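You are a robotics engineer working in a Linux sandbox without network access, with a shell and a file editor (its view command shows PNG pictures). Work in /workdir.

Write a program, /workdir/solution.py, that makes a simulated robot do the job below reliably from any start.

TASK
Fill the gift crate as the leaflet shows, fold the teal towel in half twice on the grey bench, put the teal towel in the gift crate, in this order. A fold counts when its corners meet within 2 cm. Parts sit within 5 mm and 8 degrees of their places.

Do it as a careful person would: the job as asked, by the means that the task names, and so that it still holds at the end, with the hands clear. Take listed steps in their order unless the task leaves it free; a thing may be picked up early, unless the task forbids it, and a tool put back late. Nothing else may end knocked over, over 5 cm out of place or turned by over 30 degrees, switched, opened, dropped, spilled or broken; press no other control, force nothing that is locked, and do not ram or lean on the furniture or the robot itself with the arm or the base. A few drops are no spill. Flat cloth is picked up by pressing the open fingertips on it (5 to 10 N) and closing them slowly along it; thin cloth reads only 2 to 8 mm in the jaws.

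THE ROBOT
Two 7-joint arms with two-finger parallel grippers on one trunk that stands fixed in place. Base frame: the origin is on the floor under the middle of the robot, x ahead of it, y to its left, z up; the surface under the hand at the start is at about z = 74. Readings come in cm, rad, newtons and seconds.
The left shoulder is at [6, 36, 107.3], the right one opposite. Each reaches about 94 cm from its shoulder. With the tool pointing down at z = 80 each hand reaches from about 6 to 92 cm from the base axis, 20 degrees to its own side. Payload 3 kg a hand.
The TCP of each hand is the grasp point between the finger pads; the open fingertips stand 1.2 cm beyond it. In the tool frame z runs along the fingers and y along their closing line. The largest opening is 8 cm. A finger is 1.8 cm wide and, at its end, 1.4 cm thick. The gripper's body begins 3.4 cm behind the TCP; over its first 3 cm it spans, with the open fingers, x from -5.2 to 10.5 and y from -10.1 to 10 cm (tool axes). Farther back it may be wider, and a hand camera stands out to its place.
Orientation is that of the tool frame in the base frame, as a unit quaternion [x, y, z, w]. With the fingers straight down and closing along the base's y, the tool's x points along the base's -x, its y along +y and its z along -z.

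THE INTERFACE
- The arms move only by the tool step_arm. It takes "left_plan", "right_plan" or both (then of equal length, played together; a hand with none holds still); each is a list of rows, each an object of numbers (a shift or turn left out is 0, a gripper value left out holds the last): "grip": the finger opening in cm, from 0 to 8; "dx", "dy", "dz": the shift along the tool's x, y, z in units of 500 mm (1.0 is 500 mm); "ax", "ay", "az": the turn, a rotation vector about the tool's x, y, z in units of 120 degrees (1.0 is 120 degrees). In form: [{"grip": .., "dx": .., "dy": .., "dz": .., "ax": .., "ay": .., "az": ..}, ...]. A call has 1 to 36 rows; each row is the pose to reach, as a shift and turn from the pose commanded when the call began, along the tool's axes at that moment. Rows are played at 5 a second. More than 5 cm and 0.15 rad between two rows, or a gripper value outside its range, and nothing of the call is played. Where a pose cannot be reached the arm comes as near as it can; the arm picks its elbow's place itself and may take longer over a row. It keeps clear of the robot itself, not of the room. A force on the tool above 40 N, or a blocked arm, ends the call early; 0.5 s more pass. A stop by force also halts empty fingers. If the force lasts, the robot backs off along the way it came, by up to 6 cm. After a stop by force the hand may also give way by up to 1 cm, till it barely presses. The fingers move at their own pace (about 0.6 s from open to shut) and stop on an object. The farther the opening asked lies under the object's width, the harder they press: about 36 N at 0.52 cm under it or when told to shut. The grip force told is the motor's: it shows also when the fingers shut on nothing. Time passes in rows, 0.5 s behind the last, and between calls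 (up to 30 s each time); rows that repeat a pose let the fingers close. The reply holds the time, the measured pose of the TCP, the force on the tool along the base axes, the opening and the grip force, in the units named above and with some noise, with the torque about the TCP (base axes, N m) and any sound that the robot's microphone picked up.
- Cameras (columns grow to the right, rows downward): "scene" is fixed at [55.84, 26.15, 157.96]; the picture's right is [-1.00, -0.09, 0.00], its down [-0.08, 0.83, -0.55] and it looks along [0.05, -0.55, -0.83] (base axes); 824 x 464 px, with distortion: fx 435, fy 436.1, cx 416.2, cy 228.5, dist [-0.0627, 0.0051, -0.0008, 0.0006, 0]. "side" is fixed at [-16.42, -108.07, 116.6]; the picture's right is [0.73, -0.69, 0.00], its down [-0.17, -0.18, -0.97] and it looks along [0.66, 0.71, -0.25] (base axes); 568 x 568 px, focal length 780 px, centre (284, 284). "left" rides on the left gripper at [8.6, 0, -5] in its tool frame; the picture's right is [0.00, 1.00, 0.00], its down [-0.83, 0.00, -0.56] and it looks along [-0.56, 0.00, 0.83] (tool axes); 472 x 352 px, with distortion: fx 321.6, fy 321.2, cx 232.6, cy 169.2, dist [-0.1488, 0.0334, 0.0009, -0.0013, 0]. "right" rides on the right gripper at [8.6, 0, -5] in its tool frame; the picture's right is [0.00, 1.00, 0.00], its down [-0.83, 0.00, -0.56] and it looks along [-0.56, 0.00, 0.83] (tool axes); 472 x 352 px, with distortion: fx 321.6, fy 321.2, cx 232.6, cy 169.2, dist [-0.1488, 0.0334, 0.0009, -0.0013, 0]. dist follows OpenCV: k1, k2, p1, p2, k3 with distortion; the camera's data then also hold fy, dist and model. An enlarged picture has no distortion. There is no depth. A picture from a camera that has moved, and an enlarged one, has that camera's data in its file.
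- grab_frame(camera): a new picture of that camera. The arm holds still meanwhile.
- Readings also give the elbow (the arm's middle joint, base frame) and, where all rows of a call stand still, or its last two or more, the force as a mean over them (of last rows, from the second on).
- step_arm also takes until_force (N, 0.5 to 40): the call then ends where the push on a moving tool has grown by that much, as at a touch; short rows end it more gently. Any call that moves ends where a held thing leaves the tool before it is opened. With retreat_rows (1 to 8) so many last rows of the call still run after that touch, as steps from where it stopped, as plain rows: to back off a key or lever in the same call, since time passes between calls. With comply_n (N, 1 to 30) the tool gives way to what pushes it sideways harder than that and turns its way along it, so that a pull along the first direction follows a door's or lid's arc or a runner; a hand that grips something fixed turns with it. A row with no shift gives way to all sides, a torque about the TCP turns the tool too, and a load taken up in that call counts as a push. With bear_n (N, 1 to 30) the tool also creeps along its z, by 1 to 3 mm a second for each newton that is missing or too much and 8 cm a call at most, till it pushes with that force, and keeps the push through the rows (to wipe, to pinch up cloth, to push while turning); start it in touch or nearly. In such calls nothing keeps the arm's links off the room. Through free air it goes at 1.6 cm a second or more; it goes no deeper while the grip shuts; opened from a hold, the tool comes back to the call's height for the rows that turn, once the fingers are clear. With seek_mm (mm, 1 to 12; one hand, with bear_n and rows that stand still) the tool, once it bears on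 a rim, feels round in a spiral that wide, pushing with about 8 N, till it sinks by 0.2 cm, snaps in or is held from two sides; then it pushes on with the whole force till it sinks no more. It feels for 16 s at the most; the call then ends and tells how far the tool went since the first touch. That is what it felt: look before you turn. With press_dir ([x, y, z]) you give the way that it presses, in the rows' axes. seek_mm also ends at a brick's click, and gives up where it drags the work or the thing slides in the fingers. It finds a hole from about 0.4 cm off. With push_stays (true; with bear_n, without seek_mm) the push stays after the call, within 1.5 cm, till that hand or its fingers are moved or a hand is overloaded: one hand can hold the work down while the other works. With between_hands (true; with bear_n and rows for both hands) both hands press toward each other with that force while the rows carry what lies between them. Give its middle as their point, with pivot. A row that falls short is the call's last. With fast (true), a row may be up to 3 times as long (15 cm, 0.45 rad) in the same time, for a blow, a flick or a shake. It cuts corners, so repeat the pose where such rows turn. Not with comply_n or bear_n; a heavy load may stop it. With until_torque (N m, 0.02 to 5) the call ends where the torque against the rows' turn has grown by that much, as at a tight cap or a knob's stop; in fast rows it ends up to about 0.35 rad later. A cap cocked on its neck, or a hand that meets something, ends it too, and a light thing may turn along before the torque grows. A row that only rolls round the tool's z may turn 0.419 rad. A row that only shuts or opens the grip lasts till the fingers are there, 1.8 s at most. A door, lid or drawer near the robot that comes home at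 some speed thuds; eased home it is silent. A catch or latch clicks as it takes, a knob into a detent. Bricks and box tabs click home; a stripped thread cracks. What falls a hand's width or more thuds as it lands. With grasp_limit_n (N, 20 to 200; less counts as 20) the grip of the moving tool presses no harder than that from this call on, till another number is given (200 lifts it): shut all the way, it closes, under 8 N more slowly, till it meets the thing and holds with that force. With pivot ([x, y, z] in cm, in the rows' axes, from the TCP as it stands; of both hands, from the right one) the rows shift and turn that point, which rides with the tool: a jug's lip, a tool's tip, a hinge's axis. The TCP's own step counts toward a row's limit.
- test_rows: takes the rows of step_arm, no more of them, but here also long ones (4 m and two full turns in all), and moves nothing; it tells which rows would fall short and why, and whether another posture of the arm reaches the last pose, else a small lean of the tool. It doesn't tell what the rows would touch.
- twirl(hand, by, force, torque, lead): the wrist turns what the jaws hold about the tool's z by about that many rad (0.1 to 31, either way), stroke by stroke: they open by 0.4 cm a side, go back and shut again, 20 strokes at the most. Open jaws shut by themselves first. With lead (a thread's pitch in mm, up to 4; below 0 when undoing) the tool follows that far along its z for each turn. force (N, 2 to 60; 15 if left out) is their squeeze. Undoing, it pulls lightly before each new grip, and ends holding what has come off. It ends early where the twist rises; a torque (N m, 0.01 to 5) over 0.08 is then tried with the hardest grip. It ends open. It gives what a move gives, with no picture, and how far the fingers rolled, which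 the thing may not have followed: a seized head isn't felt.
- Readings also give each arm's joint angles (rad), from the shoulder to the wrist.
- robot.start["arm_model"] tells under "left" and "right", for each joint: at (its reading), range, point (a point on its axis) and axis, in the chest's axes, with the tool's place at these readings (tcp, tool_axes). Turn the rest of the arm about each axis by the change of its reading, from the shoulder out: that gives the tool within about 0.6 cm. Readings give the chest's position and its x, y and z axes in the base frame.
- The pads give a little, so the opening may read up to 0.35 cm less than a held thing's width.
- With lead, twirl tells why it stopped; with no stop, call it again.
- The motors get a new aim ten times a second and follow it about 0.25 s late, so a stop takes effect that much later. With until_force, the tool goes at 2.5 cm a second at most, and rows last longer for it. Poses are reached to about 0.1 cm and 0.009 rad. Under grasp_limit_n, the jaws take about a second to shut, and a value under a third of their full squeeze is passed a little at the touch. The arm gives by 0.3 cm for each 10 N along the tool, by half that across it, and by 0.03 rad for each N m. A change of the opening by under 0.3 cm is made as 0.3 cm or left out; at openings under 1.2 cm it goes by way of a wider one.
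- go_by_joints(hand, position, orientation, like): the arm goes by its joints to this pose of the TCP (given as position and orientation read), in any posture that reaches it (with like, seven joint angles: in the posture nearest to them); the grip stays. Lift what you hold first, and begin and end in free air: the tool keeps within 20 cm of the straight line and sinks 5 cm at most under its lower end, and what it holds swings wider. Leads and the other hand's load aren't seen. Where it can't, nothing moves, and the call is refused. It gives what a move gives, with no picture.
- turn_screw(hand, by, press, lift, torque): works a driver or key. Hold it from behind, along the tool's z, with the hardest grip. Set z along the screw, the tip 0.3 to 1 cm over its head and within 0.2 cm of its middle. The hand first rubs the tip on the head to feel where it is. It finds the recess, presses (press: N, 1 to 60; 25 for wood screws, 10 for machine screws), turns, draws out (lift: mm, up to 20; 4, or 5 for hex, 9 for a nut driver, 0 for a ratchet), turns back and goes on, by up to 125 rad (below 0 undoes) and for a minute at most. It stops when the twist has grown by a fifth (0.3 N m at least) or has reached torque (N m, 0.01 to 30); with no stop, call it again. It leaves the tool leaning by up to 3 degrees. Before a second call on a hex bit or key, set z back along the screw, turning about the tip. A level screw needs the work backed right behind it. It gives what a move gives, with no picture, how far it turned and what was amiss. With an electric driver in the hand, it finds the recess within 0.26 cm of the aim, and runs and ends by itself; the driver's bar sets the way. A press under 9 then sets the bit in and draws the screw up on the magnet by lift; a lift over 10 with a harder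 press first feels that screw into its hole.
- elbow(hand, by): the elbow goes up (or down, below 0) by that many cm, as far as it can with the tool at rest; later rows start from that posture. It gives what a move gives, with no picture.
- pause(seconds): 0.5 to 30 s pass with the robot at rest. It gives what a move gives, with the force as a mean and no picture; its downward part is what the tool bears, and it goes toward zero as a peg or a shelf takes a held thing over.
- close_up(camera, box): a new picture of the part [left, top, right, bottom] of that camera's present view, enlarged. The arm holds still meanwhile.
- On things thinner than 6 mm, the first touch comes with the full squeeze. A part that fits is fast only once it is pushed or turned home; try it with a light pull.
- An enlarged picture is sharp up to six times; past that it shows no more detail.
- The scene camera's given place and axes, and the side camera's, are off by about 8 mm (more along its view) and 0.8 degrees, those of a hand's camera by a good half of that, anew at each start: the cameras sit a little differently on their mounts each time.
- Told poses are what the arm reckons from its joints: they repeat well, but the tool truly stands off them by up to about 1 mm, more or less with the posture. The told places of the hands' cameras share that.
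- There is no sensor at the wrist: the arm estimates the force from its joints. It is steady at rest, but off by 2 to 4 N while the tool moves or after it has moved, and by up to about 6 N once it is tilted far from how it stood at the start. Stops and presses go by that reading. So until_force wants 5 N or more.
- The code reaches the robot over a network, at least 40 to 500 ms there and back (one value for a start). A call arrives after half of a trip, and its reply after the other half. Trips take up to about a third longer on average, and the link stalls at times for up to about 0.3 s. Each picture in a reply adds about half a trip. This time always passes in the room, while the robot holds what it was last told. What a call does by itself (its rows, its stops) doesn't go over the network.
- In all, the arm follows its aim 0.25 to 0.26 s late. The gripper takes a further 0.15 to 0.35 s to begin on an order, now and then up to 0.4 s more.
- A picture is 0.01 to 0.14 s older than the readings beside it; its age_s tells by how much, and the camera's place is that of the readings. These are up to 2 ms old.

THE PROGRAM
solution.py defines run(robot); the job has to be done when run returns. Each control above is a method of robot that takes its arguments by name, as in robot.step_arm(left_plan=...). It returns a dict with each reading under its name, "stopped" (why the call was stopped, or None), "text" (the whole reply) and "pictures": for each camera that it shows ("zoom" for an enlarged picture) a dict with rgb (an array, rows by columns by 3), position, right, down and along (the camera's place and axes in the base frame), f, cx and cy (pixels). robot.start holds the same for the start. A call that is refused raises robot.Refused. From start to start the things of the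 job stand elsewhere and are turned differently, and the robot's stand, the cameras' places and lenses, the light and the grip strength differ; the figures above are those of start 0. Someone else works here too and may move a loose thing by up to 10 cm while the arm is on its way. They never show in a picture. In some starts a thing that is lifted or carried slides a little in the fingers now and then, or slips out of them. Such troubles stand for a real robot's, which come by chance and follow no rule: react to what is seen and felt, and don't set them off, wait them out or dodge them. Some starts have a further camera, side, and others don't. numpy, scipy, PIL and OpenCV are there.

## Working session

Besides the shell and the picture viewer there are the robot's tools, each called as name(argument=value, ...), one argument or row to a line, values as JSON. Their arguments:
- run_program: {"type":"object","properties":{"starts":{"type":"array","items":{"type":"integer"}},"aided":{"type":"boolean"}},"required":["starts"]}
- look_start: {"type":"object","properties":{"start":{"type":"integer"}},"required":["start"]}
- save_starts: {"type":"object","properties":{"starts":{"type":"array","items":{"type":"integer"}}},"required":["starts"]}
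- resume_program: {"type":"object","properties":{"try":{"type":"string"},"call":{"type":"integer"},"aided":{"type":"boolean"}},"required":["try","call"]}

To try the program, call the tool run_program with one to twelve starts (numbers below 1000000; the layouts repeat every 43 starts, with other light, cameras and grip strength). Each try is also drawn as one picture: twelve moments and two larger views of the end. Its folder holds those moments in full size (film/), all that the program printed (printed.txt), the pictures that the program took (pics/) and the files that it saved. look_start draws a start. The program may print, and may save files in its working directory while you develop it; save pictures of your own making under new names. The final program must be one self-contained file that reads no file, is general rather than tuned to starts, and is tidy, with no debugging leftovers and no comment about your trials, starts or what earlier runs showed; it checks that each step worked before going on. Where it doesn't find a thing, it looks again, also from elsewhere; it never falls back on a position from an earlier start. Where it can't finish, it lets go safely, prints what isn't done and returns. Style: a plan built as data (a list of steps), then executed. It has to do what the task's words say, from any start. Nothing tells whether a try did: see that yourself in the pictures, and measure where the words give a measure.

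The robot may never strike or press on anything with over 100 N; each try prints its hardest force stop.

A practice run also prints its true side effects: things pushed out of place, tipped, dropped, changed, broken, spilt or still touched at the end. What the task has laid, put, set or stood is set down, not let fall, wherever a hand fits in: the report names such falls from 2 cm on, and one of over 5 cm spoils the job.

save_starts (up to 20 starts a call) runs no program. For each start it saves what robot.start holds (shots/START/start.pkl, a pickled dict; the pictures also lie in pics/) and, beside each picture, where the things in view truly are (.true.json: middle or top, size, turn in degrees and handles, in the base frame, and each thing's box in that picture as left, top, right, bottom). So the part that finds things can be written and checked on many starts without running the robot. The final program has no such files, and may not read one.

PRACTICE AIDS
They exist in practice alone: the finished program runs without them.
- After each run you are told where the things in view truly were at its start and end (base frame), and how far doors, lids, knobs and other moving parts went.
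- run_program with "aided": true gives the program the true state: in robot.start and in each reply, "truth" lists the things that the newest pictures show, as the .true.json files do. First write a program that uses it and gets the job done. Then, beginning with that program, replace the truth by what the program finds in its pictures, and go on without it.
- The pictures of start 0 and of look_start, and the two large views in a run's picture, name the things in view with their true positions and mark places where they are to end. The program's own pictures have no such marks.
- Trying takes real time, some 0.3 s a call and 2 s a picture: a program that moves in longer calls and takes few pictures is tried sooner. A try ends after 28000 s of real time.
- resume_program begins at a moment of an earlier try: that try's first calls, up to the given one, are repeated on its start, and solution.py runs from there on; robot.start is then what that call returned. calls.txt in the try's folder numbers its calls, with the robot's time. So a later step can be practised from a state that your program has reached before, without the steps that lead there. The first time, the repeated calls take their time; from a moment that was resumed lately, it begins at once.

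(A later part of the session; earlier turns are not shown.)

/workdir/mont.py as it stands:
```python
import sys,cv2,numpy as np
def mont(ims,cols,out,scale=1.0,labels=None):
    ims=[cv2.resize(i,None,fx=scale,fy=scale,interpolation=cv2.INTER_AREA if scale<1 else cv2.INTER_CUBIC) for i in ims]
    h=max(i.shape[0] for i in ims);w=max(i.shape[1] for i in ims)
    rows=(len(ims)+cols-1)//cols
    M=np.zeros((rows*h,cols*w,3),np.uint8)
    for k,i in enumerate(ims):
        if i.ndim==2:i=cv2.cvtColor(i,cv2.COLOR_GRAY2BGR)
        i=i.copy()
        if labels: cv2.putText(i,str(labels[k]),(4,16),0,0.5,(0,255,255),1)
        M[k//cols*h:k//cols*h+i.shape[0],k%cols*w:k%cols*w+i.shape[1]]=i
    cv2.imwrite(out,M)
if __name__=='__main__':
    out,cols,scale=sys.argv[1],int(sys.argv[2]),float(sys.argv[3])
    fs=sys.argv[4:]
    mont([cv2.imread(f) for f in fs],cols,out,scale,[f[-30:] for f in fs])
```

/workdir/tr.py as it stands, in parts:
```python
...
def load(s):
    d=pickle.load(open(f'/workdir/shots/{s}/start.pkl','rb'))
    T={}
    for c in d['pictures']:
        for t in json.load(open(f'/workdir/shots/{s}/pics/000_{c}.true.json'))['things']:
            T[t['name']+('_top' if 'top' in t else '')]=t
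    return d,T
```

run_program(
  starts=[0,11,18,23,29,33,36,42],
  aided=true,
)

```text
start 0: the program ran to its end; ended at 292 s after 159 calls; force stops 0; side effects: none; picture: runs/026_start0/film.png
truly, at the start (base frame, cm): gift crate middle [63.9, -24.0, 76.5], turned -94.0 degrees; small shampoo bottle middle [67.9, -47.7, 78.8], turned -90.0 degrees; small body wash bottle middle [73.6, -44.5, 78.8], turned -90.0 degrees; small lotion bottle middle [67.9, -41.3, 78.8], turned -90.0 degrees; hand cream jar middle [51.2, -41.8, 76.6], turned -90.0 degrees; guest soap carton middle [62.2, -44.5, 77.5], turned -90.0 degrees; lip balm middle [56.9, -46.6, 77.7], turned -167.0 degrees; scent roller middle [57.0, -40.3, 78.4], turned -90.0 degrees; nail brush carton middle [58.1, -53.3, 76.6], turned 151.0 degrees; gift card middle [78.9, -44.5, 78.9], turned -90.0 degrees; teal towel middle [64.5, 0.4, 76.1], its own corners [[57.9, -1.8, 77.0], [63.5, 4.5, 74.2], [56.6, 4.3, 74.3], [73.5, -10.3, 74.3]], 25% lying open; grey bench top [83.5, -38.5, 74.0], turned -90.0 degrees; gift crate top [57.4, -23.5, 74.6], turned -94.0 degrees; toiletries holder middle [64.1, -44.5, 75.7], turned -90.0 degrees
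truly, at the end (base frame, cm): gift crate middle [63.6, -23.9, 76.5], turned -96.0 degrees; small shampoo bottle middle [76.9, -17.1, 79.4], turned -31.0 degrees; small body wash bottle middle [76.4, -22.0, 79.4], turned -81.0 degrees; small lotion bottle middle [65.2, -39.4, 77.2], turned -143.0 degrees; hand cream jar middle [75.3, -32.6, 77.2], turned -88.0 degrees; guest soap carton middle [70.8, -17.5, 78.1], turned -95.0 degrees; lip balm middle [58.0, -43.9, 76.5], turned 178.0 degrees; scent roller middle [70.0, -26.4, 79.0], turned -30.0 degrees; nail brush carton middle [69.4, -31.5, 77.6], turned -95.0 degrees; gift card middle [78.8, -34.8, 78.4], turned 84.0 degrees; teal towel middle [64.5, 0.4, 76.1], its own corners [[57.9, -1.8, 77.0], [63.5, 4.5, 74.2], [56.6, 4.3, 74.3], [73.5, -10.3, 74.3]], 25% lying open; grey bench top [83.5, -38.5, 74.0], turned -90.0 degrees; gift crate top [57.1, -23.3, 74.6], turned -96.0 degrees
  seek None 3.76
gift c y0/-3 p0 d2.4 c0.0 w5.93 off [0.  0.1 1.7] 1 dr0.0 dz3.75 [-1.3 -9.1 -2.8] t61
lotion bottle carry stopped in row 5 (right hand): the held thing left the tool; the commanded pose is now the measured one 0.0 97.2 {'name': 'small lotion bottle', 'centre': [67.8, -38.7, 78.2], 'size': [3.2, 3.2, 8.8], 'yaw': -52.0, 'tilt': 54, 'foot_top_z': [73.9, 82.5]}
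{'name': 'small lotion bottle', 'centre': [67.8, -38.7, 78.2], 'size': [3.2, 3.2, 8.8], 'yaw': -52.0, 'tilt': 54, 'foot_top_z': [73.9, 82.5]}
  seek None 0.7
nail b y-28/85 p0 d1.2 c0.6 w1.90 off [-0.1  0.   0.7] 0 dr0.0 dz0.71 [-0.  0.  0.] t188
lip balm carry stopped in row 4 (right hand): the held thing left the tool; the commanded pose is now the measured one 0.0 224.6 {'name': 'lip balm', 'centre': [58.0, -43.5, 76.8], 'size': [1.9, 1.9, 6.6], 'yaw': 153.0, 'tilt': 82, 'foot_top_z': [75.0, 78.6]}
{'name': 'lip balm', 'centre': [58.0, -43.9, 76.5], 'size': [1.9, 1.9, 6.6], 'yaw': 178.0, 'tilt': 89, 'foot_top_z': [75.2, 77.9]}
  seek None -0.03
soap c y0/-5 p0 d1.5 c0.5 w5.75 off [0.  0.2 0. ] 0 dr0.0 dz1.94 [0.  0.1 0. ] t270

start 11: the program ran to its end; ended at 202 s after 157 calls; force stops 0; side effects: none; picture: runs/026_start11/film.png
truly, at the start (base frame, cm): gift crate middle [60.1, -19.5, 76.5], turned -90.0 degrees; small shampoo bottle middle [62.9, -42.7, 78.8], turned -90.0 degrees; small body wash bottle middle [68.6, -39.5, 78.8], turned -90.0 degrees; small lotion bottle middle [62.9, -36.3, 78.8], turned -90.0 degrees; hand cream jar middle [40.1, -37.6, 76.2], turned -62.0 degrees; guest soap carton middle [57.2, -39.5, 77.5], turned -90.0 degrees; lip balm middle [52.0, -41.2, 77.7], turned 98.0 degrees; scent roller middle [52.0, -35.3, 78.4], turned -90.0 degrees; nail brush carton middle [46.3, -47.9, 76.6], turned -13.0 degrees; gift card middle [73.9, -39.5, 78.9], turned -90.0 degrees; teal towel middle [59.9, 5.2, 76.1], its own corners [[54.9, -0.2, 75.9], [56.9, 8.3, 74.2], [52.3, 4.7, 74.3], [72.3, -1.6, 74.4]], 24% lying open; grey bench top [78.5, -33.5, 74.0], turned -90.0 degrees; gift crate top [53.6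, -19.5, 74.6], turned -90.0 degrees; toiletries holder middle [59.1, -39.5, 75.7], turned -90.0 degrees
truly, at the end (base frame, cm): gift crate middle [60.1, -19.5, 76.5], turned -90.0 degrees; small shampoo bottle middle [62.9, -42.6, 78.8], turned -89.0 degrees; small body wash bottle middle [72.6, -16.3, 79.4], turned -56.0 degrees; small lotion bottle middle [72.5, -21.3, 79.4], turned -70.0 degrees; hand cream jar middle [72.6, -26.9, 77.2], turned -48.0 degrees; guest soap carton middle [66.6, -12.5, 78.1], turned -90.0 degrees; lip balm middle [66.5, -17.7, 78.3], turned 143.0 degrees; scent roller middle [66.5, -21.3, 79.0], turned -30.0 degrees; nail brush carton middle [66.5, -26.6, 77.6], turned -90.0 degrees; gift card middle [76.7, -19.6, 81.3], turned -90.0 degrees; teal towel middle [59.9, 5.2, 76.1], its own corners [[54.9, -0.2, 75.9], [56.9, 8.3, 74.2], [52.3, 4.7, 74.3], [72.3, -1.6, 74.4]], 24% lying open; grey bench top [78.5, -33.5, 74.0], turned -90.0 degrees; gift crate top [53.6, -19.5, 74.6], turned -90.0 degrees; toiletries holder middle [59.1, -39.5, 75.7], turned -90.0 degrees
shampoo bottle carry stopped in row 3 (right hand): the held thing left the tool; the commanded pose is now the measured one 0.0 103.7 {'name': 'small shampoo bottle', 'centre': [62.9, -42.6, 78.8], 'size': [3.2, 3.2, 8.8], 'yaw': -89.0, 'tilt': 0, 'foot_top_z': [74.4, 83.2]}
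{'name': 'small shampoo bottle', 'centre': [62.9, -42.6, 78.8], 'size': [3.2, 3.2, 8.8], 'yaw': -89.0, 'tilt': 0, 'foot_top_z': [74.4, 83.2]}
lip ba y0/45 p0 d1.5 c0.3 w1.81 off [-0.1 -0.   0.4] 1 dr0.0 dz0.43 [-0.1  0.1  0. ] t165

start 18: the program ran to its end; ended at 258 s after 160 calls; force stops 0; side effects: none; picture: runs/026_start18/film.png
truly, at the start (base frame, cm): gift crate middle [59.4, -19.9, 76.5], turned -88.0 degrees; small shampoo bottle middle [62.9, -42.7, 78.8], turned -90.0 degrees; small body wash bottle middle [68.6, -39.5, 78.8], turned -90.0 degrees; small lotion bottle middle [75.9, -47.5, 78.4], turned -56.0 degrees; hand cream jar middle [46.2, -36.8, 76.6], turned -90.0 degrees; guest soap carton middle [57.2, -39.5, 77.5], turned -90.0 degrees; lip balm middle [44.0, -51.4, 77.3], turned 8.0 degrees; scent roller middle [52.0, -35.3, 78.4], turned -90.0 degrees; nail brush carton middle [52.0, -42.0, 77.0], turned -90.0 degrees; gift card middle [73.9, -39.5, 78.9], turned -90.0 degrees; teal towel middle [62.4, 16.8, 76.4], its own corners [[56.5, 12.6, 75.8], [60.6, 19.8, 74.3], [55.7, 22.8, 76.8], [74.5, 9.1, 74.5]], 23% lying open; grey bench top [78.5, -33.5, 74.0], turned -90.0 degrees; gift crate top [52.9, -20.2, 74.6], turned -88.0 degrees; toiletries holder middle [59.1, -39.5, 75.7], turned -90.0 degrees
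truly, at the end (base frame, cm): gift crate middle [59.4, -19.9, 76.5], turned -88.0 degrees; small shampoo bottle middle [71.5, -11.4, 79.4], turned -45.0 degrees; small body wash bottle middle [71.7, -16.4, 79.4], turned -45.0 degrees; small lotion bottle middle [71.9, -21.2, 79.4], turned -27.0 degrees; hand cream jar middle [72.0, -26.9, 77.2], turned -75.0 degrees; guest soap carton middle [65.5, -12.7, 78.1], turned -88.0 degrees; lip balm middle [65.7, -18.0, 78.3], turned 69.0 degrees; scent roller middle [65.9, -21.6, 79.0], turned -30.0 degrees; nail brush carton middle [66.1, -26.7, 77.6], turned -88.0 degrees; gift card middle [76.0, -19.4, 81.3], turned -88.0 degrees; teal towel middle [62.4, 16.8, 76.4], its own corners [[56.5, 12.6, 75.8], [60.6, 19.8, 74.3], [55.7, 22.8, 76.8], [74.5, 9.1, 74.5]], 23% lying open; grey bench top [78.5, -33.5, 74.0], turned -90.0 degrees; gift crate top [52.9, -20.1, 74.6], turned -88.0 degrees; toiletries holder middle [59.1, -39.5, 75.7], turned -90.0 degrees

start 23: the program ran to its end; ended at 275 s after 161 calls; force stops 0; side effects: none; picture: runs/026_start23/film.png
truly, at the start (base frame, cm): gift crate middle [53.2, -18.8, 76.5], turned 94.0 degrees; small shampoo bottle middle [52.9, -42.7, 78.8], turned -90.0 degrees; small body wash bottle middle [58.6, -39.5, 78.8], turned -90.0 degrees; small lotion bottle middle [52.9, -36.3, 78.8], turned -90.0 degrees; hand cream jar middle [36.2, -36.8, 76.6], turned -90.0 degrees; guest soap carton middle [47.2, -39.5, 77.5], turned -90.0 degrees; lip balm middle [43.5, -47.5, 77.3], turned -144.0 degrees; scent roller middle [42.0, -35.3, 78.4], turned -90.0 degrees; nail brush carton middle [42.0, -42.0, 77.0], turned -90.0 degrees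; gift card middle [63.9, -39.5, 78.9], turned -90.0 degrees; teal towel middle [53.3, 12.2, 76.2], its own corners [[46.5, 9.5, 77.3], [52.4, 16.5, 74.2], [45.9, 14.2, 74.3], [61.2, 1.1, 74.3]], 24% lying open; grey bench top [68.5, -33.5, 74.0], turned -90.0 degrees; gift crate top [59.7, -18.3, 74.6], turned 94.0 degrees; toiletries holder middle [49.1, -39.5, 75.7], turned -90.0 degrees; gift set leaflet middle [83.9, -27.5, 87.3], turned -89.0 degrees
truly, at the end (base frame, cm): gift crate middle [53.1, -18.9, 76.5], turned 94.0 degrees; small shampoo bottle middle [41.1, -27.9, 79.4], turned -30.0 degrees; small body wash bottle middle [40.8, -23.0, 79.4], turned -44.0 degrees; small lotion bottle middle [40.5, -18.1, 79.4], turned -59.0 degrees; hand cream jar middle [40.1, -12.4, 77.2], turned -60.0 degrees; guest soap carton middle [47.1, -26.4, 78.1], turned 94.0 degrees; lip balm middle [46.7, -21.0, 78.3], turned -69.0 degrees; scent roller middle [46.5, -17.5, 79.0], turned -29.0 degrees; nail brush carton middle [46.1, -12.3, 77.6], turned 94.0 degrees; gift card middle [36.4, -20.1, 81.3], turned 94.0 degrees; teal towel middle [53.3, 12.2, 76.2], its own corners [[46.5, 9.5, 77.3], [52.4, 16.5, 74.2], [45.9, 14.2, 74.3], [61.2, 1.1, 74.3]], 24% lying open; grey bench top [68.5, -33.5, 74.0], turned -90.0 degrees; gift crate top [59.6, -18.5, 74.6], turned 94.0 degrees; toiletries holder middle [49.1, -39.5, 75.7], turned -90.0 degrees
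  seek None -0.04
gift c y-90/93 p0 d2.4 c1.5 w0.23 off [0.1 0.1 0. ] 0 dr0.0 dz2.17 [-0.   0.1  0. ] t65

start 29: the program ran to its end; ended at 227 s after 160 calls; force stops 0; side effects: none; picture: runs/026_start29/film.png
truly, at the start (base frame, cm): gift crate middle [44.3, 5.5, 76.5], turned -90.0 degrees; small shampoo bottle middle [47.9, -17.7, 78.8], turned -90.0 degrees; small body wash bottle middle [60.7, -21.9, 78.4], turned -25.0 degrees; small lotion bottle middle [47.9, -11.3, 78.8], turned -90.0 degrees; hand cream jar middle [31.2, -11.8, 76.6], turned -90.0 degrees; guest soap carton middle [42.2, -14.5, 77.5], turned -90.0 degrees; lip balm middle [29.0, -23.3, 77.3], turned 68.0 degrees; scent roller middle [37.0, -10.3, 78.4], turned -90.0 degrees; nail brush carton middle [37.0, -17.0, 77.0], turned -90.0 degrees; gift card middle [58.9, -14.5, 78.9], turned -90.0 degrees; teal towel middle [51.7, 40.7, 76.3], its own corners [[44.7, 37.9, 76.4], [49.4, 45.0, 74.3], [44.3, 42.6, 74.3], [61.0, 31.8, 74.3]], 23% lying open; grey bench top [63.5, -8.5, 74.0], turned -90.0 degrees; gift crate top [37.8, 5.5, 74.6], turned -90.0 degrees; toiletries holder middle [44.0, -14.5, 75.7], turned -90.0 degrees; gift set leaflet middle [79.3, -9.6, 87.3], turned -94.0 degrees
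truly, at the end (base frame, cm): gift crate middle [44.3, 5.5, 76.5], turned -90.0 degrees; small shampoo bottle middle [56.8, 13.7, 79.4], turned -75.0 degrees; small body wash bottle middle [56.7, 8.7, 79.4], turned -10.0 degrees; small lotion bottle middle [56.8, 3.8, 79.4], turned -75.0 degrees; hand cream jar middle [56.8, -1.9, 77.2], turned -120.0 degrees; guest soap carton middle [50.8, 12.5, 78.1], turned -90.0 degrees; lip balm middle [50.8, 7.2, 78.3], turned 83.0 degrees; scent roller middle [50.8, 3.7, 79.0], turned -74.0 degrees; nail brush carton middle [50.8, -1.6, 77.6], turned -90.0 degrees; gift card middle [60.8, 5.6, 81.3], turned -90.0 degrees; teal towel middle [51.7, 40.7, 76.3], its own corners [[44.7, 37.9, 76.4], [49.4, 45.0, 74.3], [44.3, 42.6, 74.3], [61.0, 31.8, 74.3]], 23% lying open; grey bench top [63.5, -8.5, 74.0], turned -90.0 degrees; gift crate top [37.8, 5.5, 74.6], turned -90.0 degrees; toiletries holder middle [44.0, -14.5, 75.7], turned -90.0 degrees

start 33: the program ran to its end; ended at 209 s after 159 calls; force stops 1, the hardest at 42 N; side effects: none; picture: runs/026_start33/film.png
truly, at the start (base frame, cm): gift crate middle [67.1, 32.4, 76.5], turned -46.0 degrees; small shampoo bottle middle [85.3, 17.8, 78.8], turned -45.0 degrees; small body wash bottle middle [87.0, 24.1, 78.8], turned -45.0 degrees; small lotion bottle middle [80.8, 22.3, 78.8], turned -45.0 degrees; hand cream jar middle [69.3, 10.2, 76.6], turned -45.0 degrees; guest soap carton middle [79.0, 16.1, 77.5], turned -45.0 degrees; lip balm middle [76.3, 1.1, 77.3], turned -177.0 degrees; scent roller middle [72.3, 15.3, 78.4], turned -45.0 degrees; nail brush carton middle [77.1, 10.6, 77.0], turned -45.0 degrees; gift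 card middle [90.8, 27.9, 78.9], turned -45.0 degrees; teal towel middle [51.4, 52.1, 76.2], its own corners [[49.8, 45.1, 75.8], [47.8, 53.0, 74.2], [44.2, 48.1, 74.3], [65.3, 53.9, 74.3]], 24% lying open; grey bench top [89.8, 35.4, 74.0], turned -45.0 degrees; gift crate top [62.4, 27.9, 74.6], turned -46.0 degrees
truly, at the end (base frame, cm): gift crate middle [67.1, 32.4, 76.5], turned -46.0 degrees; small shampoo bottle middle [70.5, 46.9, 79.4], turned -30.0 degrees; small body wash bottle middle [73.9, 43.5, 79.4], turned -30.0 degrees; small lotion bottle middle [77.3, 39.7, 79.4], turned -15.0 degrees; hand cream jar middle [81.2, 35.8, 77.2], turned -108.0 degrees; guest soap carton middle [66.9, 41.9, 78.1], turned -47.0 degrees; lip balm middle [70.6, 38.1, 78.3], turned -153.0 degrees; scent roller middle [73.1, 35.5, 79.0], turned -30.0 degrees; nail brush carton middle [77.1, 10.6, 77.0], turned -45.0 degrees; gift card middle [79.1, 43.9, 81.3], turned -46.0 degrees; teal towel middle [51.4, 52.1, 76.2], its own corners [[49.8, 45.1, 75.8], [47.8, 53.0, 74.2], [44.2, 48.1, 74.3], [65.3, 53.9, 74.3]], 24% lying open; grey bench top [89.8, 35.4, 74.0], turned -45.0 degrees; gift crate top [62.5, 27.9, 74.6], turned -46.0 degrees
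lotion y-14/15 p0 d1.5 c0.2 w2.11 off [ 0.  -0.1  0.1] 2 dr0.0 dz-0.04 [ 0.  -0.1  0. ] t81
nail brush carton carry stopped in row 3 (left hand): the held thing left the tool; the commanded pose is now the measured one 0.0 128.7 {'name': 'nail brush carton', 'centre': [77.1, 10.6, 77.0], 'size': [5.6, 2.0, 5.2], 'yaw': -45.0, 'tilt': 0, 'foot_top_z': [74.4, 79.6]}
{'name': 'nail brush carton', 'centre': [77.1, 10.6, 77.0], 'size': [5.6, 2.0, 5.2], 'yaw': -45.0, 'tilt': 0, 'foot_top_z': [74.4, 79.6]}

start 36: the program ran to its end; ended at 285 s after 158 calls; force stops 0; side effects: none; picture: runs/026_start36/film.png
truly, at the start (base frame, cm): gift crate middle [60.7, -24.1, 76.5], turned -86.0 degrees; small shampoo bottle middle [62.9, -47.7, 78.8], turned -90.0 degrees; small body wash bottle middle [68.6, -44.5, 78.8], turned -90.0 degrees; small lotion bottle middle [62.9, -41.3, 78.8], turned -90.0 degrees; hand cream jar middle [46.2, -41.8, 76.6], turned -90.0 degrees; guest soap carton middle [57.2, -44.5, 77.5], turned -90.0 degrees; lip balm middle [41.2, -48.5, 77.3], turned 83.0 degrees; scent roller middle [52.0, -40.3, 78.4], turned -90.0 degrees; nail brush carton middle [47.6, -51.7, 76.6], turned 173.0 degrees; gift card middle [73.9, -44.5, 78.9], turned -90.0 degrees; teal towel middle [64.5, 3.7, 76.3], its own corners [[58.9, -5.4, 75.2], [62.1, 7.9, 74.3], [57.6, 5.1, 74.3], [75.2, -4.9, 74.3]], 24% lying open; grey bench top [78.5, -38.5, 74.0], turned -90.0 degrees; gift crate top [54.2, -24.5, 74.6], turned -86.0 degrees; toiletries holder middle [59.0, -44.5, 75.7], turned -90.0 degrees
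truly, at the end (base frame, cm): gift crate middle [60.6, -24.0, 76.5], turned -87.0 degrees; small shampoo bottle middle [63.0, -47.7, 78.8], turned -95.0 degrees; small body wash bottle middle [72.9, -20.0, 79.4], turned -105.0 degrees; small lotion bottle middle [73.2, -25.0, 79.4], turned -75.0 degrees; hand cream jar middle [73.5, -30.6, 77.2], turned -60.0 degrees; guest soap carton middle [66.7, -16.6, 78.1], turned -87.0 degrees; lip balm middle [66.9, -21.9, 78.3], turned 53.0 degrees; scent roller middle [67.2, -25.5, 79.0], turned -30.0 degrees; nail brush carton middle [67.6, -30.7, 77.6], turned -86.0 degrees; gift card middle [77.2, -23.0, 81.3], turned -86.0 degrees; teal towel middle [64.5, 3.7, 76.3], its own corners [[58.9, -5.4, 75.2], [62.1, 7.9, 74.3], [57.6, 5.1, 74.3], [75.2, -4.9, 74.3]], 24% lying open; grey bench top [78.5, -38.5, 74.0], turned -90.0 degrees; gift crate top [54.2, -24.4, 74.6], turned -87.0 degrees; toiletries holder middle [59.1, -44.5, 75.7], turned -90.0 degrees
shampoo bottle carry stopped in row 3 (right hand): the held thing left the tool; the commanded pose is now the measured one 0.0 132.2 {'name': 'small shampoo bottle', 'centre': [63.0, -47.7, 78.8], 'size': [3.2, 3.2, 8.8], 'yaw': -95.0, 'tilt': 0, 'foot_top_z': [74.4, 83.2]}
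{'name': 'small shampoo bottle', 'centre': [63.0, -47.7, 78.8], 'size': [3.2, 3.2, 8.8], 'yaw': -95.0, 'tilt': 0, 'foot_top_z': [74.4, 83.2]}
  seek None 0.26
nail b y-6/93 p0 d1.2 c0.7 w1.91 off [-0.1  0.   0.3] 0 dr0.0 dz2.19 [0.2 0.1 0. ] t185
lip ba y-15/-45 p0 d1.5 c0.4 w1.80 off [ 0.1 -0.1  0.3] 0 dr0.0 dz0.31 [-0.1  0.1  0. ] t236

start 42: the program ran to its end; ended at 229 s after 159 calls; force stops 0; side effects: none; picture: runs/026_start42/film.png
truly, at the start (base frame, cm): gift crate middle [48.4, -18.6, 76.5], turned -94.0 degrees; small shampoo bottle middle [52.9, -42.7, 78.8], turned -90.0 degrees; small body wash bottle middle [58.6, -39.5, 78.8], turned -90.0 degrees; small lotion bottle middle [52.9, -36.3, 78.8], turned -90.0 degrees; hand cream jar middle [36.2, -36.8, 76.6], turned -90.0 degrees; guest soap carton middle [47.2, -39.5, 77.5], turned -90.0 degrees; lip balm middle [36.2, -43.5, 77.7], turned -90.0 degrees; scent roller middle [42.0, -35.3, 78.4], turned -90.0 degrees; nail brush carton middle [46.4, -48.5, 76.6], turned -90.0 degrees; gift card middle [63.9, -39.5, 78.9], turned -90.0 degrees; teal towel middle [44.4, 12.4, 76.3], its own corners [[37.7, 9.5, 76.5], [42.9, 16.8, 74.3], [37.3, 14.5, 74.3], [54.5, 3.1, 74.3]], 24% lying open; grey bench top [68.5, -33.5, 74.0], turned -90.0 degrees; gift crate top [41.9, -18.1, 74.6], turned -94.0 degrees; toiletries holder middle [49.0, -39.5, 75.7], turned -90.0 degrees; gift set leaflet middle [80.0, -24.0, 87.3], turned -87.0 degrees
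truly, at the end (base frame, cm): gift crate middle [48.2, -18.5, 76.5], turned -95.0 degrees; small shampoo bottle middle [61.4, -11.5, 79.4], turned -46.0 degrees; small body wash bottle middle [61.0, -16.4, 79.4], turned -61.0 degrees; small lotion bottle middle [60.5, -21.3, 79.4], turned -75.0 degrees; hand cream jar middle [35.3, -36.5, 77.3], turned -99.0 degrees; guest soap carton middle [55.4, -12.1, 78.1], turned -94.0 degrees; lip balm middle [54.9, -17.4, 78.3], turned -34.0 degrees; scent roller middle [54.5, -20.9, 79.0], turned -31.0 degrees; nail brush carton middle [54.1, -26.1, 77.6], turned -94.0 degrees; gift card middle [64.8, -19.9, 81.3], turned -95.0 degrees; teal towel middle [44.4, 12.4, 76.3], its own corners [[37.7, 9.5, 76.5], [42.9, 16.8, 74.3], [37.3, 14.5, 74.3], [54.5, 3.1, 74.3]], 24% lying open; grey bench top [68.5, -33.5, 74.0], turned -90.0 degrees; gift crate top [41.8, -18.0, 74.6], turned -95.0 degrees; toiletries holder middle [49.1, -39.5, 75.7], turned -90.0 degrees
hand cream jar carry stopped in row 5 (right hand): the held thing left the tool; the commanded pose is now the measured one 1.86 50.7 {'name': 'hand cream jar', 'centre': [35.3, -36.5, 77.3], 'size': [4.4, 4.4, 4.4], 'yaw': -100.0, 'tilt': 63, 'foot_top_z': [74.0, 80.6]}
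{'name': 'hand cream jar', 'centre': [35.3, -36.4, 77.3], 'size': [4.4, 4.4, 4.4], 'yaw': -99.0, 'tilt': 63, 'foot_top_z': [74.1, 80.5]}
  seek None 0.68
soap c y90/86 p0 d1.2 c0.9 w2.16 off [-0.   0.   0.8] 1 dr0.0 dz0.72 [ 0.1 -0.   0. ] t211
```

```bash
cd /workdir
python - <<'E'
import pickle,cv2
from mont import mont
ims=[];lab=[]
for s in (0,42,33):
    L=pickle.load(open(f'runs/026_start{s}/log.pkl','rb'))
    for l in L:
        if (l['tag']=='lost' and l['cam']!='scene' and s!=33) or (s==0 and l['tag'] in('after gift card','over gift card','overz gift card','over body wash bottle','overz body wash bottle','hover scent roller')) or (s==33 and l['tag'] in ('cal2','towel')): ims.append(l['pic']['rgb'][...,::-1].copy()); lab.append(f"{s} {l['tag']}")
mont(ims,4,'v/a.png',1,lab)
E
tail -12 runs/026_start33/calls.txt
```

```text
147 189.4 s step_arm
148 191.0 s step_arm
149 191.1 s grab_frame
150 194.0 s step_arm
151 197.9 s step_arm
152 198.1 s grab_frame
153 201.8 s step_arm
154 201.9 s grab_frame
155 204.8 s step_arm
156 204.9 s grab_frame
157 208.9 s step_arm
158 208.9 s grab_frame
```

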